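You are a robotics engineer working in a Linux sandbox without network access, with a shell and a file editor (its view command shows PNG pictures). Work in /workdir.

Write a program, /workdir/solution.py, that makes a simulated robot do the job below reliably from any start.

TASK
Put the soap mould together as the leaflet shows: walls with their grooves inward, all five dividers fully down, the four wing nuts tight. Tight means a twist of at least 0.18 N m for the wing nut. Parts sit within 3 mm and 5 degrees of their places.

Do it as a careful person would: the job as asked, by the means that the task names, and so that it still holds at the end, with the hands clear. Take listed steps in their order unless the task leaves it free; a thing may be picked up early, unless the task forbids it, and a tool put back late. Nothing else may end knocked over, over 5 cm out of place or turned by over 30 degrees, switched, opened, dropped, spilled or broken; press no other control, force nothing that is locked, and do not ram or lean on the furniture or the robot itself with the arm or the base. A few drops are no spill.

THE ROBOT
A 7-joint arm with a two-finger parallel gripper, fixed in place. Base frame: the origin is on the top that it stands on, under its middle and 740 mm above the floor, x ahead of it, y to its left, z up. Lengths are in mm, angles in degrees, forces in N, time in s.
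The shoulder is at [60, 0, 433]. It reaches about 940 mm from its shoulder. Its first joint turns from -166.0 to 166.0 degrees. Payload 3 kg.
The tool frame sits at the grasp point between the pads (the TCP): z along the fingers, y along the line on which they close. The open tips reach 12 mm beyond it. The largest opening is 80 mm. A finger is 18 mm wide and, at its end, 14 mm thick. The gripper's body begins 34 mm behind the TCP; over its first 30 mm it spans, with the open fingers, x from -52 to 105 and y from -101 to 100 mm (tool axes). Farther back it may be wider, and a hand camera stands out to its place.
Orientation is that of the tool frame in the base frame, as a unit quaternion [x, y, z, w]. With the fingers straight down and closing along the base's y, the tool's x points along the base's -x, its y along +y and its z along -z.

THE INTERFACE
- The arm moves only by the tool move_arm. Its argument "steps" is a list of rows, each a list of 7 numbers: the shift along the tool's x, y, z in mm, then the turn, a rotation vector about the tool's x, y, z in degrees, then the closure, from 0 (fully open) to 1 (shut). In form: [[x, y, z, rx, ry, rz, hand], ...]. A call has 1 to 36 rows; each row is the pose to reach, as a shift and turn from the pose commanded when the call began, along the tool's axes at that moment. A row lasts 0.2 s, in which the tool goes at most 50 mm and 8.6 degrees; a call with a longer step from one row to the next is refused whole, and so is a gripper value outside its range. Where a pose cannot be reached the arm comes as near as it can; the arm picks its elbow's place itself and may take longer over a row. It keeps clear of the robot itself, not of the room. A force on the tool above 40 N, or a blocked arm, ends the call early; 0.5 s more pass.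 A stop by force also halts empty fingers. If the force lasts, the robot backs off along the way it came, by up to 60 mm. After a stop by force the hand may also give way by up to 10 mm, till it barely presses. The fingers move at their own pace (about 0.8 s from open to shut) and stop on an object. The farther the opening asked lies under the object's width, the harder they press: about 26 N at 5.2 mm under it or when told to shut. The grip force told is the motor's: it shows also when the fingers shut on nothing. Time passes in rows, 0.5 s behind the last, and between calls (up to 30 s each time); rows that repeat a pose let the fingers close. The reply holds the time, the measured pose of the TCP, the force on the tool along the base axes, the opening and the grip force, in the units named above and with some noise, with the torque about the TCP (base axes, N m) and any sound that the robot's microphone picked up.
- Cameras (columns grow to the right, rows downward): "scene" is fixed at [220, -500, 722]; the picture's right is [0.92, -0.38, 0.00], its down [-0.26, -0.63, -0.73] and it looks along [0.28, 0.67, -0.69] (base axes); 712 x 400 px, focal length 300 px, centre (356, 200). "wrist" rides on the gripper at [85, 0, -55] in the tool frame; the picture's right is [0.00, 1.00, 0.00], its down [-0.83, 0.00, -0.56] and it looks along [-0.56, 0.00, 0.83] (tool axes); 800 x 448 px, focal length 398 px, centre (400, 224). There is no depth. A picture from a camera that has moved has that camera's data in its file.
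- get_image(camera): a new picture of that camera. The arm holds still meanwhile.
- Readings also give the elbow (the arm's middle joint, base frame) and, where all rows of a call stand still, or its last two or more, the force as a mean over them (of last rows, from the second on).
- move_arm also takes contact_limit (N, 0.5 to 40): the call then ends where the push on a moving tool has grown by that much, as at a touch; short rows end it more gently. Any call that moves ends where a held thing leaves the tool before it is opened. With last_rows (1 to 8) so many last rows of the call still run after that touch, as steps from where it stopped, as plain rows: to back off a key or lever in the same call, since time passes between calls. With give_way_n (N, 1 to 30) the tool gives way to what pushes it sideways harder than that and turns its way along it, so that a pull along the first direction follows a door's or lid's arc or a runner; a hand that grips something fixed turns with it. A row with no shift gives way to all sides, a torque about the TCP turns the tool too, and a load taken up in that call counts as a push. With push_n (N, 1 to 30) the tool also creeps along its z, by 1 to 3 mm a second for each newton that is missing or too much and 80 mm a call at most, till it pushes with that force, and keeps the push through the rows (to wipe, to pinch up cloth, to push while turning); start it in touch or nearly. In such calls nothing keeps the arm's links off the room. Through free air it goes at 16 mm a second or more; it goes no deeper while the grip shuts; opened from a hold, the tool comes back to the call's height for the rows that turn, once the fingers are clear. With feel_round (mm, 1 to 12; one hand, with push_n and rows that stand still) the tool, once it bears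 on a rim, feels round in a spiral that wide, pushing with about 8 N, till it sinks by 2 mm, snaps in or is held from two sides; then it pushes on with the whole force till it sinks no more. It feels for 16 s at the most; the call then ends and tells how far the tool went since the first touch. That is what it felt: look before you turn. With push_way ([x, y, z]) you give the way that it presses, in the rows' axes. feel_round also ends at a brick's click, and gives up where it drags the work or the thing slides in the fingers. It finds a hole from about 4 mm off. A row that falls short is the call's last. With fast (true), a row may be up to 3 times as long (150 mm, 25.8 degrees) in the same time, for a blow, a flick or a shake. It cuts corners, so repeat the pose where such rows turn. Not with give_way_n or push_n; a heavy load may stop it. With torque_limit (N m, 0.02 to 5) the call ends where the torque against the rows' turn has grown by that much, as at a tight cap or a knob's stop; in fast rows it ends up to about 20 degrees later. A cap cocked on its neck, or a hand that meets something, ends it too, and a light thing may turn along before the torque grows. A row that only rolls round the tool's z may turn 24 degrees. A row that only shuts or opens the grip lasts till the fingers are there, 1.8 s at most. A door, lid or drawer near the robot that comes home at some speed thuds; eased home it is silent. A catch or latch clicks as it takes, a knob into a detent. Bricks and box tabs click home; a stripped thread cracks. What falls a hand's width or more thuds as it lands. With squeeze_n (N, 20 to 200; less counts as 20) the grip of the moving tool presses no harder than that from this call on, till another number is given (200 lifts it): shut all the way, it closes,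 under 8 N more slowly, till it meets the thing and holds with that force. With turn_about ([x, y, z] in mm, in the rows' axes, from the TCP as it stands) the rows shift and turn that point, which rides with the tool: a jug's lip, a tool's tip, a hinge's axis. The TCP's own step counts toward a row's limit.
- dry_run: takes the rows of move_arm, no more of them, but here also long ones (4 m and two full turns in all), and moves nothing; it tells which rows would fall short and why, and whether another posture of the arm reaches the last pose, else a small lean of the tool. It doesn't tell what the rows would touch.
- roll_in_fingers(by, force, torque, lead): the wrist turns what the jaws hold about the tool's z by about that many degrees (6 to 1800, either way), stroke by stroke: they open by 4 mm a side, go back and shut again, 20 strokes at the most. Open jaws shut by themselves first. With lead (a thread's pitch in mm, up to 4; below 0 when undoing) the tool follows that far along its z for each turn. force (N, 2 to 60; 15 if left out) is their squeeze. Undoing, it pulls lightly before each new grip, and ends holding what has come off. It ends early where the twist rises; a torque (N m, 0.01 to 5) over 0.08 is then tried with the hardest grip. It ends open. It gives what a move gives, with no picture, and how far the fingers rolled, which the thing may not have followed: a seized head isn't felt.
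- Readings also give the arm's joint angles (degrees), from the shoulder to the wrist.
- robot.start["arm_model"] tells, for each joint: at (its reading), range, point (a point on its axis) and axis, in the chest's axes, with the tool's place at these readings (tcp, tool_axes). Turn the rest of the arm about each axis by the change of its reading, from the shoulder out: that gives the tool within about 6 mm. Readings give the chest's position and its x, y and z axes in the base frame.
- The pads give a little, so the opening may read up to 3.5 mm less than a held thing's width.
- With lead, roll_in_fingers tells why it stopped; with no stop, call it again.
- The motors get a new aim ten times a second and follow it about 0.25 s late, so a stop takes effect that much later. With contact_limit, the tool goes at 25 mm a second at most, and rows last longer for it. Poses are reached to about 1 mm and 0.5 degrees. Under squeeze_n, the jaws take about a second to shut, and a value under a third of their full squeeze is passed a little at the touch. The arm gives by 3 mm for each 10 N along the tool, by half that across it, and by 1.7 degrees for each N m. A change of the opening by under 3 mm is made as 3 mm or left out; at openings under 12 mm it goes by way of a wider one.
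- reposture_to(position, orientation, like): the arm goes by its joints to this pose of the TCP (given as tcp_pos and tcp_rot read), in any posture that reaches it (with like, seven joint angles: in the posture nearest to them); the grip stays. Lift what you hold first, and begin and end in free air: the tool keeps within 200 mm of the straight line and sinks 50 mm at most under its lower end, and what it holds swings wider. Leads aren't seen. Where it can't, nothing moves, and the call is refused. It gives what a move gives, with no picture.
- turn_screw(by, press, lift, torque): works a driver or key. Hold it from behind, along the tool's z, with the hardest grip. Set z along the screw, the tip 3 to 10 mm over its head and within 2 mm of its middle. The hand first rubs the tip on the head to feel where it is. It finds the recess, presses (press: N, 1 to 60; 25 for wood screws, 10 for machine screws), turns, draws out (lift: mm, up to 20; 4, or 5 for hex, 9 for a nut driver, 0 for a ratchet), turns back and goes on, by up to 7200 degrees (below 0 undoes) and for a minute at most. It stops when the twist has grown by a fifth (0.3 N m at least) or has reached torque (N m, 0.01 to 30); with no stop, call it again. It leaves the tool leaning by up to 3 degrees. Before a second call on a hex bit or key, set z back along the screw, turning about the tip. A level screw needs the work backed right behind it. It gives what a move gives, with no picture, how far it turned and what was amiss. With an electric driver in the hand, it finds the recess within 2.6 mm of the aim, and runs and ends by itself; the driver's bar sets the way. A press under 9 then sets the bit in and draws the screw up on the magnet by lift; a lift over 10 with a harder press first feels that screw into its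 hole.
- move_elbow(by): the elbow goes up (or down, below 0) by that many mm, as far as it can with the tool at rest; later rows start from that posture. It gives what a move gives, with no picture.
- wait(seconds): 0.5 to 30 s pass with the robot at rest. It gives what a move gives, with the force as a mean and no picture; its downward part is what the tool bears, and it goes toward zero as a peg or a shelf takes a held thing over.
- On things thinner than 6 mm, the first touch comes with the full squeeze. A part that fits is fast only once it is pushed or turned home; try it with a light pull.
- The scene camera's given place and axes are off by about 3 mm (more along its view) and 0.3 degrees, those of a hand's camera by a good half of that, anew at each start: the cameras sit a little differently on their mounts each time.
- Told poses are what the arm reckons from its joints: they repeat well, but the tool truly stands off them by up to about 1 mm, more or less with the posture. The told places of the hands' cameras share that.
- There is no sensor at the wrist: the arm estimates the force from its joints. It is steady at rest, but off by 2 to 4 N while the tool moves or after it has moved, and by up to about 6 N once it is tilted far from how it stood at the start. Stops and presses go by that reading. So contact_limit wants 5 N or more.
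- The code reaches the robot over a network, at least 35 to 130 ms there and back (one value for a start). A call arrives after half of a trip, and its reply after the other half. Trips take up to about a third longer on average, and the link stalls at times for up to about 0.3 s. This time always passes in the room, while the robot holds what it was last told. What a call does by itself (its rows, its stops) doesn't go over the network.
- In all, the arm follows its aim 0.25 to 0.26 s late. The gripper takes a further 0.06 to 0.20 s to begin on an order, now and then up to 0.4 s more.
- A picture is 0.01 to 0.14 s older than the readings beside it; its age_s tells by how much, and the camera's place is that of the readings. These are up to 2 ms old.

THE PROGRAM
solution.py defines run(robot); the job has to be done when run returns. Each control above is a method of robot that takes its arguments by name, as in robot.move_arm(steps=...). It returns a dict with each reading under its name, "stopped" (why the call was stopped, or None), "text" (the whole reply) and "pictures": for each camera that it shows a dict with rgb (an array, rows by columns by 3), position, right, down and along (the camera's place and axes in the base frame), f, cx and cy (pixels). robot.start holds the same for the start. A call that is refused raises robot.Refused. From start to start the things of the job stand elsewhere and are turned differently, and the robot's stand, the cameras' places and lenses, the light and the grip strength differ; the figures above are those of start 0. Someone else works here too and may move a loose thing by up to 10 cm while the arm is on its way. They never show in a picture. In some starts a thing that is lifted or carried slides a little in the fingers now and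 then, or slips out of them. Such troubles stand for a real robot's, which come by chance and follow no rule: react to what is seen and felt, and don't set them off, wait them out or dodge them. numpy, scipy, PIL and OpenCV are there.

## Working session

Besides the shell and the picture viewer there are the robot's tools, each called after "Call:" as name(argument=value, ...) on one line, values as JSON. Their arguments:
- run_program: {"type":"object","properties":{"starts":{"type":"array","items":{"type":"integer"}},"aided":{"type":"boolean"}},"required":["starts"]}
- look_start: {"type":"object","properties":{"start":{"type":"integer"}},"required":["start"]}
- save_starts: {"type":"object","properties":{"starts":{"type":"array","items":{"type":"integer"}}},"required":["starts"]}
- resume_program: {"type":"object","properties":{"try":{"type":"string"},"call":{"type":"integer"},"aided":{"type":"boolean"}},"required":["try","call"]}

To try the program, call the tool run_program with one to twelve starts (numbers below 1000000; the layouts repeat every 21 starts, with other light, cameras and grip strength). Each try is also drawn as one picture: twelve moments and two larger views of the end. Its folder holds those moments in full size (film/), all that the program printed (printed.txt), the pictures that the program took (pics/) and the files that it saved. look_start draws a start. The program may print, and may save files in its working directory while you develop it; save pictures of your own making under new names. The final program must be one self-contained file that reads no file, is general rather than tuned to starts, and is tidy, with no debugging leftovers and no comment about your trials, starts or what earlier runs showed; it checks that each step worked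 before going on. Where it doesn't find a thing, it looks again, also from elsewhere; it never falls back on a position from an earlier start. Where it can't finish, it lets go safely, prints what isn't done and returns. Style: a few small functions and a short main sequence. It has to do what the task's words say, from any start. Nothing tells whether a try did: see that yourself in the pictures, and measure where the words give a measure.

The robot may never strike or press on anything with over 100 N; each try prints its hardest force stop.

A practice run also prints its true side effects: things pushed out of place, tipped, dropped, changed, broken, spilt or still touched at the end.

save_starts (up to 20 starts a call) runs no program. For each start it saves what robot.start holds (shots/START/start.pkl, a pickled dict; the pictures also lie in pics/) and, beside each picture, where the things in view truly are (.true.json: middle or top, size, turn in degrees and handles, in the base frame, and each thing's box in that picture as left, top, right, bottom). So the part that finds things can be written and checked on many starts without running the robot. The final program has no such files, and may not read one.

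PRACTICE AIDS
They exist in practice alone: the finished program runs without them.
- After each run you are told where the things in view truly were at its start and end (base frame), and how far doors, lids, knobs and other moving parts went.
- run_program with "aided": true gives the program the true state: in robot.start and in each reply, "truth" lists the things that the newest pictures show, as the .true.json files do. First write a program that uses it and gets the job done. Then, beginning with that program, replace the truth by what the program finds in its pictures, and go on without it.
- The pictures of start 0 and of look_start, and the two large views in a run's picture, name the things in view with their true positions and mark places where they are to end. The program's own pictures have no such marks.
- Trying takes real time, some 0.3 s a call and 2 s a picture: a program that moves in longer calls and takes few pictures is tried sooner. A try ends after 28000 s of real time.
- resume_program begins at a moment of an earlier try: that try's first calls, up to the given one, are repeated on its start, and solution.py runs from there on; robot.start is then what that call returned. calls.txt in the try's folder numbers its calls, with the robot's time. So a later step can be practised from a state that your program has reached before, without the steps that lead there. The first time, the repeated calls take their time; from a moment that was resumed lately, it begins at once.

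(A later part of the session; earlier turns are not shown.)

```bash
cd /workdir; cat src/ef_handle.py src/ff_fallen.py
```

```text
# ---------------------------------------------------------------- picking up and setting down

def tip_depth(tool):
    """How far the fingertips reach under the TCP."""
    return 12 * abs(tool[2, 2]) + 9 * abs(tool[2, 0])


def ground_under(thing):
    """The height of the table, the board, the base or the walls, whichever the thing rests on."""
    levels = np.cumsum([0, BOARD_TOP, BASE_HEIGHT, WALL_HEIGHT])
    return levels[max((levels < thing.bounds[0][2] + 4).sum() - 1, 0)]


def pinching(point, ground, rotation):
    """The tool's pose, so turned, with its fingertips just off the ground and point well on its pads."""
    tool = shift(point[0], point[1], ground + 0.8 + tip_depth(rotation)) @ rotation
    offsets = np.arange(-12, 12.1, 0.5)[:, None] * unit(rotation[:3, 0] * (1, 1, 0))
    inside = carry(inv(tool), point - offsets)
    return shift(*offsets[np.argmax(np.minimum(9 - abs(inside[:, 0]), 12 - inside[:, 2]) - 0.1 * abs(inside[:, 0]))]) @ tool


def can_go(bench, tool, opening, but=None, also=()):
    """Can the tool come down to that pose without touching anything?"""
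    heights = range(0, 76 if tilt(tool @ DOWN) > 5 else 1, 15)
    return (bench.arm.chain.may_reach(tool)
            and all(bench.room(shift(z=height) @ tool, opening, but, also, 2) > 1.5 for height in heights)
            and bench.admits(shift(z=115) @ tool, tool))


def touch_down(arm, goal, gap=0.7):
    """Lowers the tool onto what lies near goal's height, and lifts it off by gap."""
    arm.go(shift(z=12) @ goal, contact_limit=8)
    arm.line(shift(z=-4) @ goal, step=3, contact_limit=5)
    height = arm.pose[2, 3] - goal[2, 3] + gap
    for attempt in range(5):
        arm.checked(arm.follow([shift(z=height + 2 + attempt / 3) @ goal, shift(z=height) @ goal]))
        if abs(arm.pose[2, 3] - goal[2, 3] - height) < 0.4:
            break
    log("touch", height, as_row(inv(goal) @ arm.pose))


def look_again(bench, thing, slack, least):
    """Corrects the thing's pose by a picture from where the hand is; returns the picture."""
    view, others = bench.arm.look(), [other for other in bench.things if other is not thing]
    for reaches in ((6, 4, 3, 2, 1.5, 1.5), (16, 12, 9, 6, 4, 3, 2, 1.5, 1.5)):
        guess = Thing(thing.shape, thing.pose)
        score = fit(guess, [view], slack, others, reaches)
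        log("again", score, as_row(inv(thing.pose) @ guess.pose), view=view, things=[guess])
        if score > least:
            thing.pose = guess.pose
            return view
    raise Trouble("a part is not where it was")


def pinch(bench, thing, tool, opening, on_ground):
    """Takes the thing up with the tool at that pose, after a last look at it; a pose that fails is shunned."""
    arm, before = bench.arm, thing.pose
    arm.jaws(opening)
    arm.travel(shift(z=115) @ tool, bench.cruise)
    arm.go(shift(z=45) @ tool)
    view, point = look_again(bench, thing, (1.5, 1.5, 1.5, 1, 1, 1), 0.33), carry(tool, (0, 0, 8))
    moved, sight = carry(thing.pose @ inv(before), point) - point, unit(point - view.camera[:3, 3])
    thing.pose = shift(*-sight * (moved @ sight)) @ thing.pose
    tool = shift(*(moved - sight * (moved @ sight))[:2]) @ tool
    arm.shunned.append(tool)
    if on_ground:
        touch_down(arm, tool)
    else:
        arm.go(tool, contact_limit=8)
    arm.jaws(0)
    log("pinched", arm.opening, arm.reply["grip_force"])
    if arm.opening < 1:
        raise Trouble("the fingers missed a part")
    arm.shunned.pop()
    bench.loose.remove(thing)
    bench.held = Held(thing.shape, inv(thing.pose) @ arm.pose)
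    arm.go(shift(z=20) @ tool, step=5)


def set_down(bench, pose):
    """Lowers the held thing to that pose and lets go; it is loose again."""
    arm, held = bench.arm, bench.held
    tool = pose @ held.grip
    arm.go(shift(z=12) @ tool, contact_limit=8)
    arm.line(tool if held.shape is NUT else shift(z=-3) @ tool, step=2, contact_limit=5)
    log("lowered", as_row(inv(tool) @ arm.pose), arm.reply["ft_force"])
    if arm.opening < 1:
        raise Trouble("a part has slipped out of the fingers")
    arm.jaws(arm.opening + (7 if abs(held.grip[0, 1]) > 0.9 and held.shape is not NUT else 16))
    bench.held = None
    bench.loose.append(Thing(held.shape, pose))
    back = shift(z=20) @ tool if held.shape is NUT else tool @ shift(z=-40)
    arm.go(back, lifted(back, max(tool[2, 3] + 115, bench.cruise)))
    return bench.loose[-1]


# ---------------------------------------------------------------- fallen walls and dividers

RESTS = [(0, 75, turn()), (30, 91, turn(y=90)), (30, 91, turn(y=-90)), (130, 45, turn(x=90)), (130, 45, turn(x=-90))]


def rests_for(kind, grip):
    """The ways in which a part so held can be set down, each with a cost: upright, on its end or flat."""
    ways = []
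    for cost, most, rest in RESTS:
        tool = rest @ grip
        steady = abs(rest[2, 0]) < 0.5 or kind.is_wall and tool[2, 3] + kind.shape.corners[:, 0].max() > 60
        if steady and abs(tool[2, 1]) < 0.5 and tilt(tool @ DOWN) < most:
            ways.append((cost + tilt(tool @ DOWN), rest))
    return sorted(ways, key=lambda pair: pair[0])


def part_pinches(bench, kind, part):
    """Ways to take a part by two opposite sides, the best first: the tool's pose, its opening and the hold."""
    ways = []
    for (axis, width, points), side, lean in itertools.product(kind.holds, (1, -1), range(-45, 46, 5)):
        across = side * part.pose[:3, axis]
        yaw, slope = np.degrees([np.arctan2(-across[0], across[1]), np.arcsin(across[2])])
        grip = inv(part.pose) @ turn(z=yaw) @ turn(x=slope) @ DOWN @ turn(y=lean)
        slants = list(itertools.product((0, 12, -12, 22, -22), (0, 8, -8))) if axis else [(0, 0)]
        for point in points if abs(slope) < 35 else ():
            grip[:3, 3] = point
            for (cost, rest), (skew, roll) in itertools.product(rests_for(kind, grip)[:1], slants):
                cost += abs(skew) + 1.5 * abs(roll) + abs(point[0]) / 6 - rest[2, 0] * point[0] / 8
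                ways.append((cost, (axis, width, point), yaw + skew, slope + roll, lean, skew, roll))
    for _, (axis, width, point), yaw, slope, lean, skew, roll in sorted(ways, key=lambda way: way[0]):
        rotation, place = turn(z=yaw) @ turn(x=slope) @ DOWN @ turn(y=lean), carry(part.pose, point)
        opening = min(width + (12 if axis else 6) + 0.55 * abs(skew), 80)
        fingers = place + np.outer((-1, 1), rotation[:3, 1]) * (opening / 2 + 14)
        board = BOARD_TOP * (BOARD.depth(carry(inv(bench.board), fingers) * (1, 1, 0)).min() < 10)
        ground = max(max(ground_under(part), board) + place[2] - fingers[:, 2].min(), place[2] - 8)
        bite = place[2] + kind.thickness / 2 - ground - 0.8 - width / 2 * abs(np.sin(np.radians(roll)))
        if bite > min(kind.thickness / 2, 4) - 0.3 + max(abs(skew) - 12, 0):
            yield pinching(place, ground, rotation), opening, (axis, point)


def square_up(held, axis, point):
    """Closing jaws turn the held part until its axis lies along theirs, and centre it."""
    pose = inv(held.grip)
    pose = turn(*np.degrees(np.cross(pose[:3, axis], (0, np.sign(pose[1, axis]), 0)))) @ pose
    held.grip = inv(shift(y=-carry(pose, point)[1]) @ pose)


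def see_pinched(bench):
    """Measures a held part that may have swung about the pads."""
    view, held = bench.arm.look(), bench.held
    guesses = [Thing(held.shape, view.tool @ shift(z=8) @ turn(y=pitch) @ shift(z=-8) @ inv(held.grip))
               for pitch in (0, 5, -5, 12, -12, 20, -20, 30, -30, 42, -42, 55, -55)]
    closing = abs(held.grip[:3, 1]).round()
    firm = 0.3 if held.shape in (LONG_WALL, END_WALL) else 3
    slack = np.r_[3 - 2 * closing, firm + (5 - firm) * closing]
    part, score = ranked(guesses, [view], slack, reaches=(14, 10, 6, 4, 3, 2, 2))[0]
    log("swung", score, as_row(inv(view.tool) @ part.pose @ held.grip), view=view, things=[part])
    if bench.arm.opening < 1 or score < 0.35:
        raise Trouble("a part has slipped in the fingers")
    held.grip = inv(part.pose) @ view.tool


def may_be_taken(bench, kind, part):
    if tilt(part.pose) < 25 or on_end(part):
        return plan_grasp(bench, kind, part, quick=True) is not None
    pinches = itertools.islice(part_pinches(bench, kind, part), 20)
    return any(can_go(bench, tool, opening, part) for tool, opening, _ in pinches)


def resting_place(bench, kind):
    """A pose for the held part on a free spot of the board, from which it can be taken again."""
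    grip, hand = bench.held.grip, bench.arm.pose[:2, 3]
    spots = [bench.board @ shift(x, y) for x, y in itertools.product(range(-330, 331, 30), range(-63, 188, 25))]
    spots.sort(key=lambda spot: norm(spot[:2, 3] - hand) / 3 + abs(norm(spot[:2, 3] - SHOULDER) - 550)
               + abs((inv(bench.board) @ spot)[1, 3] - 100))
    for choosy, (_, rest) in itertools.product((True, False), rests_for(kind, grip)):
        for spot, yaw in itertools.product(spots, range(0, 360, 30)):
            part = Thing(kind.shape, spot @ turn(z=yaw) @ resting(kind.shape, rest, 0))
            corners = carry(inv(bench.board) @ part.pose, kind.shape.corners)[:, :2]
            if ((abs(corners - (0, 55)) < (355, 155)).all() and is_clear(part, bench.things + bench.racks, 16)
                    and can_go(bench, part.pose @ grip, bench.arm.opening + 16)
                    and (not choosy or may_be_taken(bench, kind, part))):
                return part.pose
    raise Trouble(f"there is no free spot for the {kind.name}")


def put_aside(bench, kind):
    """Sets the held part down on the board, as near to upright as the hand allows."""
    arm, pose = bench.arm, None
    for _ in range(4):
        see_pinched(bench)
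        if pose is None or not can_go(bench, pose @ bench.held.grip, arm.opening + 16):
            pose = resting_place(bench, kind)
            log("place", carry(inv(bench.board) @ pose, kind.shape.middle), pose[2, :3], tilt(pose @ bench.held.grip @ DOWN))
        above = shift(z=100) @ pose @ bench.held.grip
        if gap(arm.aim, above) < 15:
            break
        arm.travel(above, max(above[2, 3], bench.cruise))
    return set_down(bench, pose)


def turn_over(bench, kind, part):
    """Takes up a part that cannot be gripped from its top, and sets it down a step nearer to that."""
    for tool, opening, (axis, point) in part_pinches(bench, kind, part):
        if can_go(bench, tool, opening, part):
            log("hold", axis, point, opening, tilt(tool @ DOWN), as_row(inv(part.pose) @ tool))
            pinch(bench, part, tool, opening, True)
            square_up(bench.held, axis, point)
            bench.arm.go(shift(z=100) @ tool, step=20)
            return put_aside(bench, kind)
    return None


def slid(bench, part, yaw, far):
    """The part slid that way and that far, or until it meets something."""
    others = [(thing, min(distance(part, thing), 0)) for thing in bench.things
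              if thing is not part and near(part, thing, far)]
    moved = part
    for _ in range(0, far, 5):
        ahead = Thing(part.shape, shift(*turn(z=yaw)[:3, 0] * 5) @ moved.pose)
        if any(overlap(ahead, thing, 1.2 - depth) for thing, depth in others):
            break
        moved = ahead
    return moved


def awkwardness(bench, part, moved):
    """How hard the part would be to get at, so moved: too far, too near, off the board or close to others."""
    away = norm(moved.middle[:2] - SHOULDER)
    outside = abs(carry(inv(bench.board), moved.middle)[:2] - (0, 55)) - (310, 120)
    crowd = sum(max(35 - distance(moved, thing), 0) for thing in bench.things
                if thing is not part and thing.shape is not NUT and near(moved, thing, 35))
    return 2 * max(away - 720, 330 - away, 0) + 2 * outside.clip(0).sum() + crowd - norm(moved.middle - part.middle) / 2


def sweeps(bench, kind, part, flat):
    """Ways for the shut fingers to drag a flat part by its top, or to push a leaning one by its end: a pose and a shift."""
    end, along = kind.shape.corners[:, 0].max(), heading(part.pose)
    places = [slid(bench, part, along + yaw, far) for yaw in range(0, 360, 30 if flat else 180) for far in (40, 80)]
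    ways = [moved.middle - part.middle for moved in sorted(places, key=lambda moved: awkwardness(bench, part, moved))]
    nearer = -np.sign(part.pose[:2, 0] @ (part.middle[:2] - SHOULDER))
    for way in [way for way in ways if norm(way) > 12]:
        behind = -np.sign(way @ part.pose[:3, 0]) * (end + 20)
        xs = nearer * end * np.array([0.85, 0.4, 0, -0.4, -0.85]) if flat else [behind]
        sides = (bearing(part.middle), along + 90, along - 90)
        for x, z, lean, side, yaw in itertools.product(xs, (22, 10, 34), (0, 14, 27, 36), sides, (180, 0, 90, -90)):
            point = carry(part.pose, (x, 0, z)) + (0, 0, kind.thickness / 2 if flat else -4)
            rotation = turn(z=side) @ turn(y=-lean) @ turn(z=along - side + yaw) @ DOWN
            yield shift(*point) @ shift(z=tip_depth(rotation)) @ rotation, way * (1 if flat else 1 + 4 / norm(way))


def nudge(bench, kind, part):
    """Shifts a part that cannot be gripped where it is; returns whether there was a way to."""
    arm, flat = bench.arm, abs(part.pose[2, 1]) > 0.9
    for tool, way in sweeps(bench, kind, part, flat):
        if all(can_go(bench, shift(*way * share) @ tool, 0, part) for share in (0, 1, 0.33, 0.66)):
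            log("nudge", flat, carry(inv(part.pose), tool[:3, 3]), tilt(tool @ DOWN), way @ bench.board[:3, :3])
            arm.jaws(0)
            arm.travel(shift(z=115) @ tool, bench.cruise)
            arm.go(shift(z=15) @ tool, contact_limit=8)
            arm.line(shift(z=-6 * flat) @ tool, step=3, contact_limit=5)
            press = {"push_n": 6, "push_way": (-arm.aim[2, :3]).tolist()} if flat else {}
            stopped = arm.follow([arm.aim] * 2 + straight(arm.aim, shift(*way) @ arm.aim, 5), contact_limit=14, **press)
            log("nudged", stopped, (arm.pose - tool)[:3, 3] @ bench.board[:3, :3], arm.reply["ft_force"])
            arm.shunned.append(tool)
            arm.go(shift(*-2 * unit(way)) @ shift(z=6) @ arm.pose, lifted(arm.pose, bench.cruise))
            survey(bench)
            return True
    return False


def place(bench, kind):
    """Puts one part of this kind in its place."""
    for _ in range(7):
        parts = sorted((part for part in bench.loose if part.shape is kind.shape),
                       key=lambda part: (not on_end(part), norm(part.middle - bench.base.middle)))
        for part in parts:
            plan = plan_grasp(bench, kind, part)
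            if plan:
                take(bench, kind, part, plan[0])
                insert(bench, kind, plan[1])
                return check_seated(bench, kind, plan[1])
        parts.sort(key=lambda part: -tilt(part.pose))
        if not any(step(bench, kind, part) for step in (turn_over, nudge) for part in parts):
            break
    raise Trouble(f"a {kind.name} is missing or cannot be gripped")
```

```bash
cd /workdir; cat src/e_bench.py src/f_parts.py
```

```text
# ---------------------------------------------------------------- what stands where

def block(xs, ys, zs):
    """The edges and the solid of a box."""
    rim = [(xs[0], ys[0]), (xs[1], ys[0]), (xs[1], ys[1]), (xs[0], ys[1])]
    return prism(layer(rim, 2, zs[0]), layer(rim, 2, zs[1])), box(xs, ys, zs)


def blocks(*boxes, spacing=8.0):
    lines, solids = zip(*[block(*sides) for sides in boxes])
    return Shape(sum(lines, []), solids, spacing=spacing)


HAND = blocks(((-22, 22), (-101, 101), (-110, -34)), ((-52, -22), (-18, 18), (-80, -37)),
              ((72, 95), (-21, 21), (-82, -48)), ((22, 106), (-21, 21), (-90, -62)),
              ((-45, 45), (-45, 45), (-250, -100)), ((-30, 30), (-90, 0), (-150, -110)))
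JAWS = {side: blocks(((-9, 9), (0, side * 14), (-12, 12)), ((-10, 10), (side * 8, side * 20), (-24, -12)),
                     ((-11, 11), (side * 8, side * 26), (-34, -24)), spacing=3) for side in (-1, 1)}
PLINTH = Thing(blocks(((-150, 152), (-140, 220), (0, 102)), ((-100, 135), (-95, 95), (100, 400)), spacing=12), np.eye(4))
WRIST = blocks(((-65, 65),) * 3, spacing=15)
BOARD = blocks(((-360, 360), (-105, 215), (-BOARD_TOP, 0)))
RACK = blocks(((-7, 7), (-9, 9), (0, 12)), spacing=4)
LEAFLET = blocks(((-290, 290), (-200, 0), (0, 320)), spacing=12)


class Kind:
    """A sort of part.

    entry: the height over the base where it enters; seats: its poses on the base; spots: where (x, z) to grip its faces;
    holds: for taking it when it has fallen, the axis to close along, the width there and the points to grip;
    rack: how far from its middle its rack holds it; ledge (dividers): how far off the middle the wall along it stands.
    """

    def __init__(self, name, shape, hue, thickness, entry, seats, spots, holds, rack=None, ledge=None):
        self.name, self.shape, self.hue, self.thickness, self.entry = name, shape, hue, thickness, entry
        self.seats, self.spots, self.rack, self.ledge = seats, spots, rack, ledge
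        self.holds, self.is_wall = holds + [(1, thickness, [(x, 0, z) for x, z in spots])], ledge is None


KINDS = [
    Kind("long wall", LONG_WALL, 35, 18, STUD_HEIGHT, [turn(z=yaw) @ shift(y=-WALL_Y) for yaw in (0, 180)],
         [(x, z) for x in (0, 24, -24, 48, -48, 72, -72) for z in (35, 40)],
         [(2, WALL_HEIGHT, box(range(-108, 109, 24), (0,), (22.5,)))]),
    Kind("end wall", END_WALL, 35, 8, WALL_HEIGHT, [turn(z=yaw) @ shift(y=-END_X) for yaw in (90, -90)],
         [(x, 37) for x in (0, 15, -15, 35, -35, 52, -52)],
         [(2, WALL_HEIGHT, box((0, 15, -15, 35, -35, 52, -52), (0,), (22.5,)))], 45),
    Kind("long divider", LONG_DIVIDER, 187, 3, WALL_HEIGHT, [shift(y=y) for y in (-LONG_Y, LONG_Y)],
         [(0, 37), (24, 50), (-24, 50), (68, 37), (-68, 37)],
         [(0, 28, box((24, -24), (0,), (53,))), (2, 61, box((24, -24), (0,), (30.5,))),
          (2, 44, box((72, -72), (0,), (22,)))], 71, STUD_Y),
    Kind("cross divider", CROSS_DIVIDER, 358, 3, WALL_HEIGHT, [shift(x) @ turn(z=90) for x in (0, CROSS_X, -CROSS_X)],
         [(0, 50), (43, 37), (-43, 37)],
         [(0, 28, [(0, 0, 53)]), (2, 61, [(0, 0, 30.5)]), (2, 44, box((43, -43), (0,), (22,)))], 45, END_X + 1),
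]


def distance(first, second):
    """About how far two things are apart."""
    relative = inv(second.pose) @ first.pose
    return min(second.shape.depth(carry(relative, first.shape.probes)).min(),
               first.shape.depth(carry(inv(relative), second.shape.probes)).min())


def near(first, second, margin):
    """Do the things' bounding boxes come within margin of each other?"""
    (low, high), (other_low, other_high) = first.bounds, second.bounds
    return (low < other_high + margin).all() and (other_low < high + margin).all()


def overlap(first, second, depth=1.0):
    return near(first, second, 0) and distance(first, second) < -depth


def is_clear(thing, others, margin):
    return all(not near(thing, other, margin) or distance(thing, other) > margin for other in others)


class Held:
    """The shape in the fingers, and the tool's pose on it: as it was taken, and as last measured."""

    def __init__(self, shape, grip):
        self.shape, self.taken, self.grip = shape, grip, grip


class Bench:
    """The base, the parts on it and the loose ones."""

    def __init__(self, arm):
        self.arm, self.base, self.board, self.held = arm, None, None, None
        self.seated, self.loose, self.unsure, self.leaflet, self.racks = [], [], [], [], []
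        self.muddled, self.trouble = True, None

    @property
    def mould(self):
        return [self.base] + [Thing(shape, self.base.pose @ pose) for shape, pose in self.seated]

    @property
    def things(self):
        return self.mould + self.loose

    @property
    def nuts(self):
        return [thing for thing in self.loose if thing.shape is NUT]

    @property
    def cruise(self):
        """A height at which the tool passes over everything on the board."""
        tops = [thing.bounds[1][2] for thing in self.loose + self.unsure]
        return max([CRUISE] + [top + 90 for top in tops if top > 100])

    def admits(self, *poses):
        """Can the tool go through these poses, with the wrist clear of everything at the last one?"""
        if not self.arm.reaches(*poses):
            return False
        joints = self.arm.chain.solve(poses[-1]) if tilt(poses[-1] @ DOWN) > 40 else None
        if joints is None:
            return tilt(poses[-1] @ DOWN) <= 40
        wrist = Thing(WRIST, shift(*self.arm.chain.forward(joints)[1][5]))
        return wrist.bounds[0][2] > 25 and is_clear(wrist, [*self.things, *self.leaflet, PLINTH], 10)

    def room(self, tool, opening, but=None, also=(), margin=15):
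        """How far the hand stays from everything; its fingers may touch the thing given as but."""
        fingers = [Thing(JAWS[side], tool @ shift(y=side * opening / 2)) for side in (-1, 1)]
        hand = Thing(HAND, tool)
        least = min(margin, hand.bounds[0][2] - BOARD_TOP)
        things = [*self.things, *self.unsure, *self.leaflet, *self.racks, *also, PLINTH]
        for piece, thing in itertools.product([hand] + fingers, things):
            if least > 0 and (piece is hand or thing is not but) and near(piece, thing, least):
                least = min(least, distance(piece, thing))
        return least

    def look_round(self, target, distance, count, but=None):
        """Pictures of target from different sides."""
        arm, views, others = self.arm, [], [thing for thing in self.things if thing is not but]
        poses = [arm.facing(target, distance, yaw, lean) for yaw in range(0, 360, 30) for lean in (5, 20, 35)]
        while poses and len(views) < count:
            def merit(pose):
                eye = (pose @ arm.mount)[:3, 3]
                apart = min([0.7 * distance] + [norm(eye - view.camera[:3, 3]) for view in views])
                return 300 * apart / distance - gap(arm.aim, pose) / 10 + eye[2] / distance * 100
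            pose = poses.pop(int(np.argmax([merit(pose) for pose in poses])))
            line = np.linspace(target + (0, 0, 3), (pose @ arm.mount)[:3, 3], 60)
            hidden = any(thing.shape.depth(carry(inv(thing.pose), line)).min() < 2 for thing in others)
            if (distance > 300 or not hidden) and self.room(pose, 80) > 12 and arm.reaches(lifted(pose, CRUISE), pose):
                arm.travel(pose, self.cruise)
                views.append(arm.look())
        if not views:
            raise Trouble("a place cannot be looked at")
        return views

    def free_seats(self, kind):
        taken = [pose[:2, 3] for shape, pose in self.seated if shape is kind.shape]
        return [seat for seat in kind.seats if all(norm(seat[:2, 3] - place) > 10 for place in taken)]

    def missing(self, kind):
        return len(self.free_seats(kind)) - sum(thing.shape is kind.shape for thing in self.loose)

    def refit_mould(self, views, held=(), poses=None, slack=(2, 2, 0.5, 0.05, 0.05, 1)):
        """Fits the base with its walls and dividers, from each of the poses; returns the best support."""
        shape = Assembly([(BASE, np.eye(4))] + [member for member in self.seated if member[0] is not NUT])
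        guesses = [Thing(shape, pose) for pose in poses or [self.base.pose]]
        whole, score = ranked(guesses, views, slack, self.loose + list(held))[0]
        self.base.pose = whole.pose
        return score


class Assembly:
    """Shapes at poses, taken as one shape."""

    def __init__(self, members):
        self.members = members
        self.corners = np.vstack([carry(pose, shape.corners) for shape, pose in members])

    def outline(self, eye):
        outlines = [(shape.outline(carry(inv(pose), eye)), pose) for shape, pose in self.members]
        return (np.vstack([carry(pose, points) for (points, _), pose in outlines]),
                np.vstack([tangents @ pose[:3, :3].T for (_, tangents), pose in outlines]))

    def hides(self, points, eye, skin=0.15):
        hidden = np.zeros(len(points), bool)
        for shape, pose in self.members:
            hidden[~hidden] = shape.hides(carry(inv(pose), points[~hidden]), carry(inv(pose), eye), skin)
        return hidden


# ---------------------------------------------------------------- walls and dividers

class Grasp:
    """A way to take a part by its faces: the tool's pose on it, and how far closing the jaws tips the part over."""

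    def __init__(self, kind, spot, flip, pitch, tip, roll):
        self.grip = shift(spot[0], 0, spot[1]) @ turn(z=flip) @ DOWN @ turn(y=pitch)
        edge = shift(y=-np.sign(roll or tip) * kind.thickness / 2)
        self.tipped = edge @ turn(x=tip) @ inv(edge)
        self.opening = kind.thickness + 16 + 1.2 * abs(tip)
        self.cost = abs(spot[0]) / 20 + abs(pitch) / 8 + abs(tip) / 5 + kind.spots.index(spot) / 50
        self.slant = 0

    def way(self, part):
        """The tool's poses from off the part's top to the part."""
        return [part.pose @ offset @ self.tipped @ self.grip for offset in (shift(self.slant, 0, 110), shift(z=18), shift())]


def on_end(part):
    return abs(part.pose[2, 0]) > 0.95


def plan_grasp(bench, kind, part, quick=False):
    """The simplest grasp, and a seat for it, that the arm reaches with room to spare; or None."""
    if tilt(part.pose) > 52 and not on_end(part):
        return None
    roll = 0 if on_end(part) or abs(part.pose[2, 1]) < 0.14 else np.sign(part.pose[2, 1])
    may_tip = kind.shape is LONG_WALL and not (quick or on_end(part))
    tips = np.arange(-28, 29, 4) if may_tip else -roll * np.arange(0, 1 + 28 * abs(roll), 7)
    spots, pitches = (kind.spots[:5], (-18, 0, 18)) if quick else (kind.spots, range(-30, 31, 6))
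    grasps = [Grasp(kind, *how, roll) for how in itertools.product(spots, (0, 180), pitches, tips)]
    seats = [seat @ turn(z=yaw) for yaw in ((0,) if kind.is_wall else (0, 180)) for seat in bench.free_seats(kind)]
    least, best = np.inf, None
    for grasp in sorted(grasps, key=lambda grasp: grasp.cost):
        if grasp.cost >= least:
            break
        tool = grasp.way(part)[-1]
        if not bench.arm.chain.may_reach(tool):
            continue
        room = bench.room(tool, grasp.opening, part)
        cost = grasp.cost + max(8 - room, 0) / 2
        if room < 1.5 or cost >= least:
            continue
        outward = np.sign(part.pose[:2, 0] @ (tool[:2, 3] - SHOULDER))
        for grasp.slant in outward * np.array([0] if on_end(part) else [0, 30, 55, 75]):
            way = grasp.way(part)
            above = shift(z=210 * on_end(part) + 30) @ way[0]
            if bench.admits(*way) and (tilt(part.pose) < 25 or bench.admits(above, way[0])):
                places = [(seat, bench.base.pose @ seat @ grasp.grip) for seat in seats]
                seat = next((seat for seat, place in places if bench.room(place, kind.thickness + 12) > 3
                             and bench.arm.reaches(shift(z=80) @ place, place)), None)
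                least, best = (least, best) if seat is None else (cost, (grasp, seat))
                break
    return best


def take(bench, kind, part, grasp):
    """Grips the part and lifts it."""
    arm = bench.arm
    arm.jaws(grasp.opening)
    arm.travel(grasp.way(part)[0], bench.cruise)
    look_again(bench, part, (1, 3, 3, 3, 0.5, 0.5) if tilt(part.pose) > 10 else (3, 3, 0.5, 0.3, 0.3, 1.5), 0.42)
    way = grasp.way(part)
    arm.go(way[0])
    arm.go(*way[1:], contact_limit=10)
    arm.jaws(0)
    log("closed", arm.opening, arm.reply["grip_force"], arm.reply["ft_force"], as_row(inv(way[2]) @ arm.pose))
    if not max(kind.thickness - 3.5, 1) < arm.opening < kind.thickness + 2:
        raise Trouble(f"the fingers missed the {kind.name}")
    bench.loose.remove(part)
    bench.held = Held(kind.shape, grasp.grip)
    way = [shift(z=height) @ way[2] for height in (110, 18)] if tilt(part.pose) > 25 else way
    arm.checked(arm.follow(straight(arm.aim, way[1], 6) + straight(way[1], way[0], 30)))


def in_fingers(view, held, pitches):
    """The held part as the picture shows it, its support, and whether it has slid since it was taken."""
    part = Thing(held.shape, view.tool @ inv(held.taken))
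    fit(part, [view], (0, 0.5, 0, 0.3, 0, 0.5), reaches=(5, 4, 3, 2))
    grip, marks = inv(part.pose) @ view.tool, Thing(held.shape.marks, part.pose)
    score = fit(marks, [view], (0.4, 0, 0.4, 0, 0.3, 0), reaches=(5, 4, 3, 2, 2))
    guesses = [Thing(marks.shape, shift(z=-drop) @ view.tool @ turn(y=pitch) @ inv(grip))
               for drop in (-3, 0, 3, 6, 9, 12) for pitch in pitches]
    slid, slid_score = ranked(guesses, [view], (1, 0, 2, 0, 2, 0), reaches=(8, 5, 3, 2, 2))[0]
    has_slid = slid_score > score + 0.12 and gap(slid.pose @ grip, view.tool) > 3
    part.pose = slid.pose if has_slid else marks.pose
    log("marks", score, as_row(inv(view.tool) @ marks.pose @ grip)[[0, 2, 4]], slid_score - score, as_row(inv(view.tool) @ slid.pose @ grip)[[0, 2, 4]])
    return part, fit(part, [view], (0, 0.3, 0, 0.2, 0, 0.3), reaches=(3, 2, 2)), has_slid


def see_held(bench, pitches=(0, -4, 4, -8, 8)):
    """Measures how the part sits in the fingers; returns the picture and the part in it."""
    arm, held = bench.arm, bench.held
    if arm.opening < 1:
        raise Trouble("a part has slipped out of the fingers")
    view = arm.look()
    part, score, has_slid = in_fingers(view, held, pitches)
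    log("held", score, as_row(inv(view.tool) @ part.pose @ held.taken), has_slid, view=view, things=[part])
    if score < 0.35:
        raise Trouble("a part is not to be seen in the fingers")
    held.grip = inv(part.pose) @ view.tool
    held.taken = held.grip if has_slid else held.taken
    return view, part


def hover(bench, seat, height, see):
    """Brings the held thing over its seat and measures both; looks from higher up if the base has moved."""
    arm = bench.arm
    for _ in range(6):
        goal = bench.base.pose @ shift(z=height) @ seat @ bench.held.grip
        if gap(arm.aim, goal) > 70:
            arm.travel(shift(z=82 - height) @ goal, max(arm.aim[2, 3], bench.cruise))
        else:
            arm.go(lifted(goal, arm.aim[2, 3]), goal, contact_limit=10)
        old = bench.base.pose
        view, thing = see(bench)
        score = bench.refit_mould([view], [thing])
        log("mould", score, as_row(inv(old) @ bench.base.pose), view=view, things=bench.mould + [thing])
        if score < 0.36:
            bench.base.pose, views = old, []
            for yaw in (0, 180, 90):
                pose = arm.facing(bench.base.middle, 340, heading(bench.board) + yaw, 34)
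                if arm.reaches(pose):
                    arm.travel(pose, 220)
                    views.append(arm.look())
            follow_base(bench, views)
        elif gap(arm.aim, bench.base.pose @ shift(z=height) @ seat @ bench.held.grip) < 8:
            return
    raise Trouble("a part could not be brought over its place")


def level(bench, kind, seat):
    """Presses the held divider on the top of a wall, so that it sits straight in the fingers again."""
    arm, held = bench.arm, bench.held
    ledge = bench.base.pose @ shift(z=WALL_HEIGHT) @ turn(z=heading(seat)) @ shift(y=kind.ledge)
    tool = ledge @ held.taken
    arm.go(lifted(arm.aim, tool[2, 3] + 35))
    arm.go(shift(z=35) @ tool)
    arm.line(shift(z=-15) @ tool, step=3, contact_limit=12)
    log("levelled", as_row(inv(tool) @ arm.pose), arm.reply["ft_force"])
    held.taken = held.grip = shift(z=arm.pose[2, 3] - tool[2, 3]) @ held.taken
    arm.go(shift(z=25) @ tool)


def blocked_end(bench, seat):
    """Which end of the held divider has stayed up: 1 or -1 along the seat's x, or 0 if it is level."""
    view, held = bench.arm.look(), bench.held
    guesses = [Thing(held.shape, view.tool @ turn(y=pitch) @ inv(held.grip)) for pitch in range(-21, 22, 7)]
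    part, _ = ranked(guesses, [view], (1, 0.5, 3, 0.3, 3, 0.5), bench.mould, (8, 5, 3, 2, 2))[0]
    slope = (inv(bench.base.pose @ seat) @ part.pose)[2, 0]
    log("blocked", _, np.degrees(slope), view=view, things=[part])
    return np.sign(slope) * (abs(slope) > 0.09)


def insert(bench, kind, seat):
    """Lowers the held part into its seat and lets go of it."""
    arm, aside = bench.arm, 0.0
    for attempt in range(10):
        hover(bench, seat, kind.entry + 8, see_held)
        goal = bench.base.pose @ seat @ shift(aside) @ spiral(attempt) @ bench.held.grip
        arm.settle(shift(z=kind.entry + 4) @ goal, kind.shape.corners[:, 0].max())
        heights = [*np.arange(kind.entry + 2, kind.entry - 7, -2), 25, 6, 4, 2, 0, -1.5, -3]
        stopped = arm.follow([shift(z=height) @ goal for height in heights], contact_limit=10 + attempt)
        log("down", attempt, stopped, as_row(inv(goal) @ arm.pose), arm.reply["ft_force"])
        if arm.opening < 1:
            break
        if 3 < arm.pose[2, 3] - goal[2, 3] < kind.entry - 10:
            end = 0 if kind.is_wall else blocked_end(bench, seat)
            aside -= 1.5 * end
            if not end:
                stopped = arm.line(shift(z=-10) @ goal, step=1.5, contact_limit=27)
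                log("pushed", stopped, as_row(inv(goal) @ arm.pose), arm.reply["ft_force"])
        if arm.pose[2, 3] - goal[2, 3] < 4:
            arm.jaws(kind.thickness + 12)
            bench.held = None
            return arm.go(shift(z=80) @ goal)
        if not kind.is_wall:
            level(bench, kind, seat)
    raise Trouble(f"the {kind.name} does not go in")


def check_seated(bench, kind, seat):
    view = bench.arm.look()
    bench.refit_mould([view])
    guesses = [Thing(kind.shape, bench.base.pose @ seat @ shift(z=height)) for height in (0, 5, 10)]
    part, score = ranked(guesses, [view], (0.7, 0.7, 4, 0.5, 3, 0.3), bench.mould)[0]
    ends = carry(inv(bench.base.pose) @ part.pose, [(x, 0, 0) for x in kind.shape.corners[:, 0]])
    log("seated", score, as_row(inv(bench.base.pose @ seat) @ part.pose), ends[:, 2].max(), view=view, things=bench.mould + [part])
    if score < 0.4 or ends[:, 2].max() > 4.5:
        raise Trouble(f"the {kind.name} is not down in its place")
    bench.seated.append((kind.shape, seat))
```

```bash
cd /workdir; cat src/ee_survey.py src/h_main.py; cat scen_drop.py; cat stub.py
```

```text
# ---------------------------------------------------------------- looking over the bench

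def base_poses(views, centre, radius, ahead, others=()):
    """Poses at which the pictures may show the base, with its x axis about along ahead, and their supports."""
    found = candidates(BASE, [shift(z=BOARD_TOP + BASE_HEIGHT)], None, views, centre, radius, 6, others,
                       slack=(8, 8, 0.3, 0.05, 0.05, 3))
    return [(base.pose @ turn(z=180 * (base.pose[:2, 0] @ ahead(base.middle[:2]) < 0)), score) for base, score in found]


def find_base(bench):
    """Finds the base from high over the table; the board under it and the leaflet behind it follow from that."""
    arm = bench.arm
    arm.go(lifted(arm.pose, 400))
    side, views = bearing(arm.pose[:3, 3]), [arm.overlook()]
    eye = carry(shift(*SHOULDER) @ turn(z=side), (440, 0, 540))
    for yaw, lean in ((0, 0), (60, 25), (-60, 25), (0, 25)):
        if arm.reaches(arm.facing(eye, 0, side + yaw, lean)):
            arm.travel(arm.facing(eye, 0, side + yaw, lean), 380)
            views.append(arm.look())
        pose, score = base_poses(views, np.array([400.0, 0.0]), 600, lambda place: place - SHOULDER)[0]
        log("base", score, as_row(pose))
        if score > 0.45:
            bench.base, bench.board = Thing(BASE, pose), pose @ shift(z=-BASE_HEIGHT)
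            bench.leaflet = [Thing(LEAFLET, bench.board @ shift(0, -148, -BOARD_TOP) @ turn(x=29.5))]
            return
    raise Trouble("the base of the mould is not to be seen")


def follow_base(bench, views, held=()):
    """Finds the base anew near where it was."""
    ahead = bench.base.pose[:2, 0]
    poses = [pose for pose, _ in base_poses(views, bench.base.middle, 130, lambda _: ahead, bench.loose + list(held))]
    score = bench.refit_mould(views, held, poses + [bench.base.pose])
    log("follow", score, as_row(bench.base.pose))
    if score < 0.35:
        raise Trouble("the base of the mould is not where it was")


def overview(bench):
    """Pictures of the whole board from high up, and of its middle from closer by."""
    arm, views = bench.arm, []
    high = [(x, y, 480, 0, lean) for x, y, lean in ((-220, 0, 0), (-60, 110, 0), (130, 0, 10), (300, 90, 25))]
    close = [(150, 120, 270, 0, 20), (60, 100, 270, 180, 15), (20, 120, 270, 90, 0),
             (-120, 120, 270, 90, 25), (-60, 90, 270, -60, 10)]
    for x, y, away, yaw, lean in high + close:
        pose = arm.facing(carry(bench.board, (x, y, BASE_HEIGHT)), away, heading(bench.board) + yaw, lean)
        if arm.reaches(pose) and bench.room(pose, 80) > 10:
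            arm.travel(pose, max(380 if away > 300 else 190, bench.cruise))
            views.append(arm.look())
    return views


def colour_clues(bench, kind, views):
    """For each picture a map: 1 where it shows the kind's colour on no known thing, below 0 where it shows no part."""
    twins = [thing for thing in bench.things if any(other.shape is thing.shape and other.hue == kind.hue for other in KINDS)]
    maps = []
    for view in views:
        hues = {hue: likeness(view.light ** (1 / GAMMA), hue) > 0.3 for hue in {other.hue for other in KINDS}}
        fresh = hues[kind.hue] * view.unhidden(twins, 3)
        if kind.is_wall:  # the table is of wood, too
            fresh *= 1 - view.unhidden([Thing(BOARD, bench.board)], 1)
        maps.append(cv2.GaussianBlur(fresh - ~np.any(list(hues.values()), axis=0) * view.unhidden(), (0, 0), 1.5))
    return maps


def fits_in(bench, part, depth):
    """Is the part near the board, and inside nothing else by more than depth?"""
    nearby = (abs(carry(inv(bench.board), part.middle) - (0, 55, 0)) < (450, 220, 150)).all()
    return nearby and not any(overlap(part, other, depth) for other in bench.things)


def weighed(found, views, maps):
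    """Parts with their supports, less where the pictures show no part there, and the share that has their colour."""
    clues = [mean_clue(carry(part.pose, part.shape.body), views, maps) for part, _ in found]
    rated = [(part, score + clue.clip(None, 0).mean(), clue.clip(0, None).mean())
             for (part, score), clue in zip(found, clues)]
    return sorted(rated, key=lambda entry: -entry[1] - 0.2 * entry[2])


def resting_parts(bench, kind, views, rests, earlier=()):
    """What may be missing parts: where they were earlier, and wherever they may rest in one of these ways."""
    found = candidates(kind.shape, rests, kind.hue, views, bench.board[:3, 3], 500, 3 * bench.missing(kind) + 2,
                       bench.things, flips=(0, 180) if kind.is_wall else (0,))
    earlier = [part for part in earlier if part.shape is kind.shape]
    found += ranked(earlier, views, (2, 2, 1, 1, 1, 1), bench.things, (3, 2, 1.5))
    return weighed(found, views, colour_clues(bench, kind, views))


def find_standing(bench, kind, views, earlier):
    """Takes in the parts that plainly stand upright; returns the doubtful ones."""
    doubtful = []
    for part, score, colour in resting_parts(bench, kind, views, [shift(z=BOARD_TOP)], earlier):
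        if bench.missing(kind) and score > 0.35 and fits_in(bench, part, 1):
            sure = tilt(part.pose) < 8 and score > (0.48 if colour > 0.3 else 0.58)
            log("found" if sure else "doubt", kind.name, colour, score, round(tilt(part.pose)), carry(inv(bench.board), part.middle).round())
            (bench.loose if sure else doubtful).append(part)
    return doubtful


def coloured_spots(bench, kind, views):
    """The places over the board where the pictures best show the kind's colour on no known thing."""
    spots = carry(bench.board, box(range(-420, 421, 6), range(-150, 280, 6), range(0, 100, 6)))
    clues = mean_clue(spots, views, colour_clues(bench, kind, views))
    return spots[clues > max(0.55, np.sort(clues)[-600])]


def find_fallen(bench, kind, views, doubtful):
    """Looks closely for a missing part in any pose, where the pictures show its outline or its colour."""
    rests = [turn(x=90), turn(x=-90)] + [turn(y=90), turn(y=-90)] * kind.is_wall
    found = resting_parts(bench, kind, views, [resting(kind.shape, rest) for rest in rests], doubtful)
    likely = [part for part, score, _ in found if score > 0.35 and fits_in(bench, part, 3)][:4]
    spots = coloured_spots(bench, kind, views)
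    places = [part.middle for part in likely[:1]]
    if len(spots) > 40 and all(norm(np.median(spots, axis=0)[:2] - place[:2]) > 70 for place in places):
        places.append(np.median(spots, axis=0))
    log("places", kind.name, len(spots), len(likely), [carry(inv(bench.board), place).round() for place in places])
    if not places:
        return False
    bench.unsure = likely[:1]
    close = [view for place in places for view in bench.look_round(place, 310, 5 - len(places))]
    for view in close: log("close", view=view, things=bench.things)
    maps = colour_clues(bench, kind, views + close)
    poses = [shift(z=drop) @ part.pose @ shift(*kind.shape.middle) for part in likely for drop in (0, -4, -8)]
    poses += covering_poses(kind.shape, spots, views + close, maps)[:8] if len(spots) > 40 else []
    turns = [turn(x=roll) @ turn(z=flip) for roll in (0, 180) for flip in (0, 180)] if kind.is_wall else [turn()]
    guesses = [Thing(kind.shape, pose @ turned @ shift(*-kind.shape.middle)) for pose in poses for turned in turns]
    found = weighed(ranked(guesses, close, (4, 4, 4, 10, 3, 3), bench.things, (9, 6, 4, 3, 2, 2, 1.5)), views + close, maps)
    log("fits", [(round(float(s), 2), round(float(c), 2), round(tilt(g.pose)), *carry(inv(bench.board), g.middle).round().tolist()) for g, s, c in found[:8:2]])
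    best = [part for part, score, _ in found if score > 0.42 and fits_in(bench, part, 3)][:1]
    for part in best: log("fallen", kind.name, round(tilt(part.pose)), carry(inv(bench.board), part.middle).round(), view=close[0], things=bench.things + best)
    bench.loose, bench.unsure = bench.loose + best, bench.unsure * (not best)
    return bool(best)


def find_nuts(bench, views):
    wanted = len(STUDS) - sum(shape is NUT for shape, _ in bench.seated)
    for spot, _ in specks(views, carry(bench.board, (0, 80, 0)), 460, BOARD_TOP + 5, bench.things + bench.leaflet, 10):
        if len(bench.nuts) < wanted:
            nut, score = fit_nut(spot, views, bench.things)
            log("speck", score, carry(inv(bench.board), spot), nut and tilt(nut.pose))
            if score > 0.33 and not any(overlap(nut, other) for other in bench.things):
                bench.loose.append(nut)


def adjust(bench, views, by_fingers):
    """Fits all walls and dividers, the base and the pictures' poses to each other; returns the camera's mount."""
    parts = [part for part in bench.things[1:] if part.shape is not NUT]
    bench.base.pose = shift(*bench.base.pose[:2, 3], BOARD_TOP + BASE_HEIGHT) @ turn(z=heading(bench.base.pose))
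    slacks = [(4, 4, 2 if by_fingers else 0.3, 0.05, 0.05, 1.5)] + [(2, 2, 2, 1, 0.5, 1)] * len(parts)
    mount = calibrate(views, [bench.base] + parts, slacks, by_fingers)
    rise = shift(z=BOARD_TOP + BASE_HEIGHT - bench.base.pose[2, 3])
    for thing in [bench.base] + parts:
        thing.pose = rise @ thing.pose
    for view in views:
        view.tool = rise @ view.tool
    return mount


def survey(bench):
    """Finds out afresh where everything is, and how the camera sits on the hand."""
    bench.arm.jaws(80)
    if bench.base is None:
        find_base(bench)
    views, earlier = overview(bench), bench.loose + bench.unsure
    bench.loose, bench.unsure = [], []
    follow_base(bench, views)
    adjust(bench, views, False)
    doubtful = [part for kind in KINDS[::-1] if bench.missing(kind) for part in find_standing(bench, kind, views, earlier)]
    bench.arm.mount = adjust(bench, views, True)
    log("mount", as_row(inv(bench.arm.told_mount) @ bench.arm.mount), as_row(bench.base.pose))
    for kind in KINDS[::-1]:
        while bench.missing(kind) and find_fallen(bench, kind, views, doubtful):
            pass
    bench.racks = bench.racks or [Thing(RACK, part.pose @ shift(side * kind.rack)) for kind in KINDS for side in (-1, 1)
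                                  for part in bench.loose if part.shape is kind.shape and kind.rack and tilt(part.pose) < 10]
    find_nuts(bench, views)


# ---------------------------------------------------------------- the job

def put_away(bench):
    """Sets down what the hand still holds."""
    arm, held = bench.arm, bench.held
    arm.line(lifted(arm.pose, 170))
    if held.shape is NUT:
        pose = lying_place(bench, Thing(NUT, arm.pose @ inv(held.grip)), False)
        arm.travel(shift(z=115) @ pose @ held.grip)
        set_down(bench, pose)
    else:
        put_aside(bench, next(kind for kind in KINDS if kind.shape is held.shape))


def let_go(bench):
    """Frees the hand and lifts it clear; a thing for which no free spot is found is lowered till it rests."""
    arm = bench.arm
    if bench.held and arm.opening > 1:
        log("STILL HELD")
        try:
            put_away(bench)
        except Trouble:
            arm.line(shift(z=BOARD_TOP - arm.pose[2, 3]) @ arm.pose, step=5, contact_limit=8)
    bench.held = None
    arm.jaws(max(arm.opening + 12, 80 * (1 - arm.closure)))
    arm.line(lifted(arm.pose, bench.cruise + 55))


def persist(bench, step, *arguments):
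    """Does a step; after a mishap it looks over the bench and begins the step anew. Returns whether it worked."""
    for _ in range(6):
        try:
            if bench.muddled:
                let_go(bench)
                survey(bench)
                bench.muddled = False
            step(bench, *arguments)
            return True
        except (Trouble, bench.arm.robot.Refused) as trouble:
            log("TROUBLE", step.__name__, trouble, bench.arm.reply["time"], bench.arm.pose[:3, 3], bench.arm.opening)
            bench.muddled, bench.trouble = True, trouble
    return False


def look_over(bench):
    """Checks from above that all parts still sit in their places."""
    views = bench.look_round(bench.base.middle, 340, 2)
    bench.refit_mould(views)
    parts = bench.mould
    scores = [support(part, views, parts, 3) for part in parts]
    log("final", np.array(scores))
    if min(scores) < 0.15:
        raise Trouble("a part is no longer in its place")


def assemble(bench):
    """Takes the leaflet's steps in their order; returns what is left undone."""
    persist(bench, stand_nuts)
    for index, kind in enumerate(KINDS):
        while bench.free_seats(kind):
            if not persist(bench, place, kind):
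                return [f"the {kind.name}s" for kind in KINDS[index:]] + ["the wing nuts"]
    loose = sum(not persist(bench, fasten, stud) for stud in (STUDS[0], STUDS[3], STUDS[1], STUDS[2]))
    if loose:
        return [f"{loose} of the wing nuts"]
    return [] if persist(bench, look_over) else ["the last check"]


def run(robot):
    bench = Bench(Arm(robot))
    undone = assemble(bench)
    try:
        let_go(bench)
    except (Trouble, robot.Refused) as trouble:
        print(f"The hand is not clear: {trouble}.")
    print(f"Not done: {', '.join(undone)} ({bench.trouble})." if undone else "The mould is together.")
import sys; sys.path.insert(0,'/workdir')
from dev import *
DROP={'long wall':0.6,'end wall':1,'long divider':1,'cross divider':1}
def run(robot):
    rng=np.random.default_rng(int(robot.start['pictures']['wrist']['rgb'].sum())%100000)
    todo={k for k,p in DROP.items() if rng.random()<p}
    take0=M.take
    def take(bench,kind,part,grasp):
        take0(bench,kind,part,grasp)
        if kind.name in todo:
            todo.remove(kind.name); a=bench.arm
            roll,dx,dy=rng.choice([-1,1])*rng.uniform(5,22),rng.uniform(-10,10),rng.uniform(-15,15)
            if kind.shape is LONG_WALL: roll=abs(roll)*np.sign(part.pose[:2,1]@(part.middle[:2]-SHOULDER))
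            p=a.pose@inv(bench.held.grip)
            a.line(p@shift(dx,dy,20)@turn(x=roll)@shift(z=-25)@bench.held.grip); a.jaws(40); a.follow([a.aim]*3)
            log('INJECTED',kind.name,roll,dx,dy); bench.held=None
            raise Trouble('injected')
    M.take=take
    bench=Bench(Arm(robot))
    cap_surveys(10)
    try:
        for kind in KINDS:
            while bench.free_seats(kind):
                if not persist(bench,place,kind):
                    print('FAILED',kind.name,bench.trouble); return
        look_over(bench)
    except Enough: print('ENOUGH'); return
    print('OK')
import sys; sys.path.insert(0,'/workdir')
from dev import *
def run(robot):
    cap_surveys(12)
    try: M.run(robot)
    except Enough: print('ENOUGH')
```

```bash
cd /workdir; ls runs | grep 049; for d in runs/049_*; do echo == $d; grep -n "TROUBLE" $d/log.txt | grep -v injected | cut -c1-200; done; ls runs/049_start4; head -5 runs/049_start4/calls.txt
```

```text
049_start0
049_start10
049_start13
049_start17
049_start4
049_start8
== runs/049_start0
80:TROUBLE place the arm was stopped: stopped in row 3: the force on the tool passed its limit at 77 N (the readings are from after the stop); the commanded pose is now the measured one 359.60 [560.3 
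145:TROUBLE place the arm was stopped: stopped in row 4: the held thing left the tool; the commanded pose is now the measured one 692.80 [668.2 -80.2 169.3] 0.00
186:TROUBLE place the arm was stopped: stopped in row 3: the held thing left the tool; the commanded pose is now the measured one 941.60 [654.9 -12.3  46.6] 0.00
== runs/049_start10
77:TROUBLE place a part has slipped in the fingers 340.00 [322.2 186.9 135.3] 0.00
104:TROUBLE place the arm was stopped: stopped in row 9: the arm was blocked (forearm on something outside); the commanded pose is now the measured one 514.00 [457.2 237.6 236.6] 24.40
132:TROUBLE place the arm was stopped: stopped in row 3: the force on the tool passed its limit at 146 N (the readings are from after the stop); the commanded pose is now the measured one 667.90 [439.
159:TROUBLE place the arm was stopped: stopped in row 3: the force on the tool passed its limit at 181 N (the readings are from after the stop); the commanded pose is now the measured one 821.50 [439.
186:TROUBLE place the arm was stopped: stopped in row 3: the force on the tool passed its limit at 190 N (the readings are from after the stop); the commanded pose is now the measured one 974.60 [441.
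215:TROUBLE place the arm was stopped: stopped in row 3: the force on the tool passed its limit at 164 N (the readings are from after the stop); the commanded pose is now the measured one 1128.20 [439
== runs/049_start13
56:TROUBLE place the arm was stop 268.30 [791.9 224.2  64.7] 66.90
107:TROUBLE place a part is not where it was 505.10 [407.6 440.2 154.1] 33.80
191:TROUBLE place a part is not where it was 876.00 [329.1 278.5 128.8] 32.90
250:TROUBLE place a place cannot be looked at 1155.80 [660.3 330.  252.6] 80.00
270:TROUBLE place a place cannot be looked at 1261.00 [660.  332.8 252. ] 80.00
288:TROUBLE place a place cannot be looked at 1358.60 [591.8 273.3 241.8] 80.00
308:TROUBLE place a place cannot be looked at 1455.70 [755.6 272.  242.3] 80.00
== runs/049_start17
59:TROUBLE place there is no free spot for the long wall 261.20 [552.1 279.5 357.3] 44.90
123:TROUBLE place the arm was stop 622.90 [310.7  65.7  50.9] 24.60
271:TROUBLE place a part is not where it was 1327.10 [324.3 261.5 146.1] 19.10
== runs/049_start4
60:TROUBLE place a end wall is missing or cannot be gripped 250.20 [344.3 161.2 210.6] 80.10
81:TROUBLE place a end wall is missing or cannot be gripped 357.90 [344.1 162.7 212.4] 80.10
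121:TROUBLE place a part is not where it was 574.20 [414.2  11.5 126.6] 49.00
300:TROUBLE place the arm was stopped: stopped in row 7: the held thing left the tool; the commanded pose is now the measured one 1470.30 [361.8 373.2 168.2] 0.00
310:TROUBLE place the arm was stopped: stopped in row 8: the held thing left the tool; the commanded pose is now the measured one 1551.80 [362.7 371.3 148.4] 0.00
== runs/049_start8
133:TROUBLE place a place cannot be looked at 577.50 [444.6 282.  210.6] 79.90
145:TROUBLE place a place cannot be looked at 639.70 [444.6 281.2 210.6] 79.90
159:TROUBLE place a place cannot be looked at 702.20 [444.6 281.  210.5] 79.90
170:TROUBLE place a place cannot be looked at 765.90 [444.4 281.3 210.7] 79.90
185:TROUBLE place a place cannot be looked at 828.10 [445.  281.5 210.9] 79.90
206:TROUBLE place a end wall is missing or cannot be gripped 943.50 [268.3 272.2 234.3] 79.90
calls.txt
film
film.png
log.txt
pics
printed.txt
solution.py
v001_again.pkl
v002_held.pkl
v003_mould.pkl
v004_held.pkl
v005_mould.pkl
v006_seated.pkl
v007_again.pkl
v008_held.pkl
v009_mould.pkl
v010_held.pkl
v011_mould.pkl
v012_seated.pkl
v013_again.pkl
v014_close.pkl
v015_close.pkl
v016_close.pkl
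v017_close.pkl
v018_close.pkl
v019_close.pkl
v020_close.pkl
v021_close.pkl
v022_close.pkl
v023_close.pkl
v024_close.pkl
v025_close.pkl
v026_fallen.pkl
v027_again.pkl
v028_swung.pkl
v029_swung.pkl
v030_again.pkl
v031_held.pkl
v032_mould.pkl
v033_held.pkl
v034_mould.pkl
v035_seated.pkl
v036_again.pkl
v037_again.pkl
v038_close.pkl
v039_close.pkl
v040_close.pkl
v041_close.pkl
v042_fallen.pkl
v043_close.pkl
v044_close.pkl
v045_close.pkl
v046_close.pkl
v047_fallen.pkl
v048_close.pkl
v049_close.pkl
v050_close.pkl
v051_close.pkl
v052_fallen.pkl
v053_again.pkl
v054_swung.pkl
v055_swung.pkl
v056_again.pkl
v057_held.pkl
v058_mould.pkl
v059_held.pkl
v060_mould.pkl
v061_seated.pkl
v062_again.pkl
v063_close.pkl
v064_close.pkl
v065_close.pkl
v066_close.pkl
v067_fallen.pkl
v068_again.pkl
v069_again.pkl
v070_held.pkl
v071_mould.pkl
v072_held.pkl
v073_mould.pkl
v074_seated.pkl
v075_again.pkl
v076_held.pkl
v077_mould.pkl
v078_held.pkl
v079_mould.pkl
v080_seated.pkl
v081_again.pkl
v082_close.pkl
v083_close.pkl
v084_close.pkl
v085_close.pkl
v086_fallen.pkl
v087_again.pkl
v088_held.pkl
v089_mould.pkl
v090_held.pkl
v091_mould.pkl
v092_seated.pkl
v093_again.pkl
v094_held.pkl
v095_mould.pkl
v096_held.pkl
v097_mould.pkl
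v098_seated.pkl
v099_again.pkl
v100_swung.pkl
v101_swung.pkl
v102_again.pkl
v103_swung.pkl
v104_swung.pkl
v105_again.pkl
v106_again.pkl
1 0.8 s move_arm
2 1.7 s move_arm
3 2.5 s move_arm
4 3.9 s move_arm
5 4.1 s get_image
```

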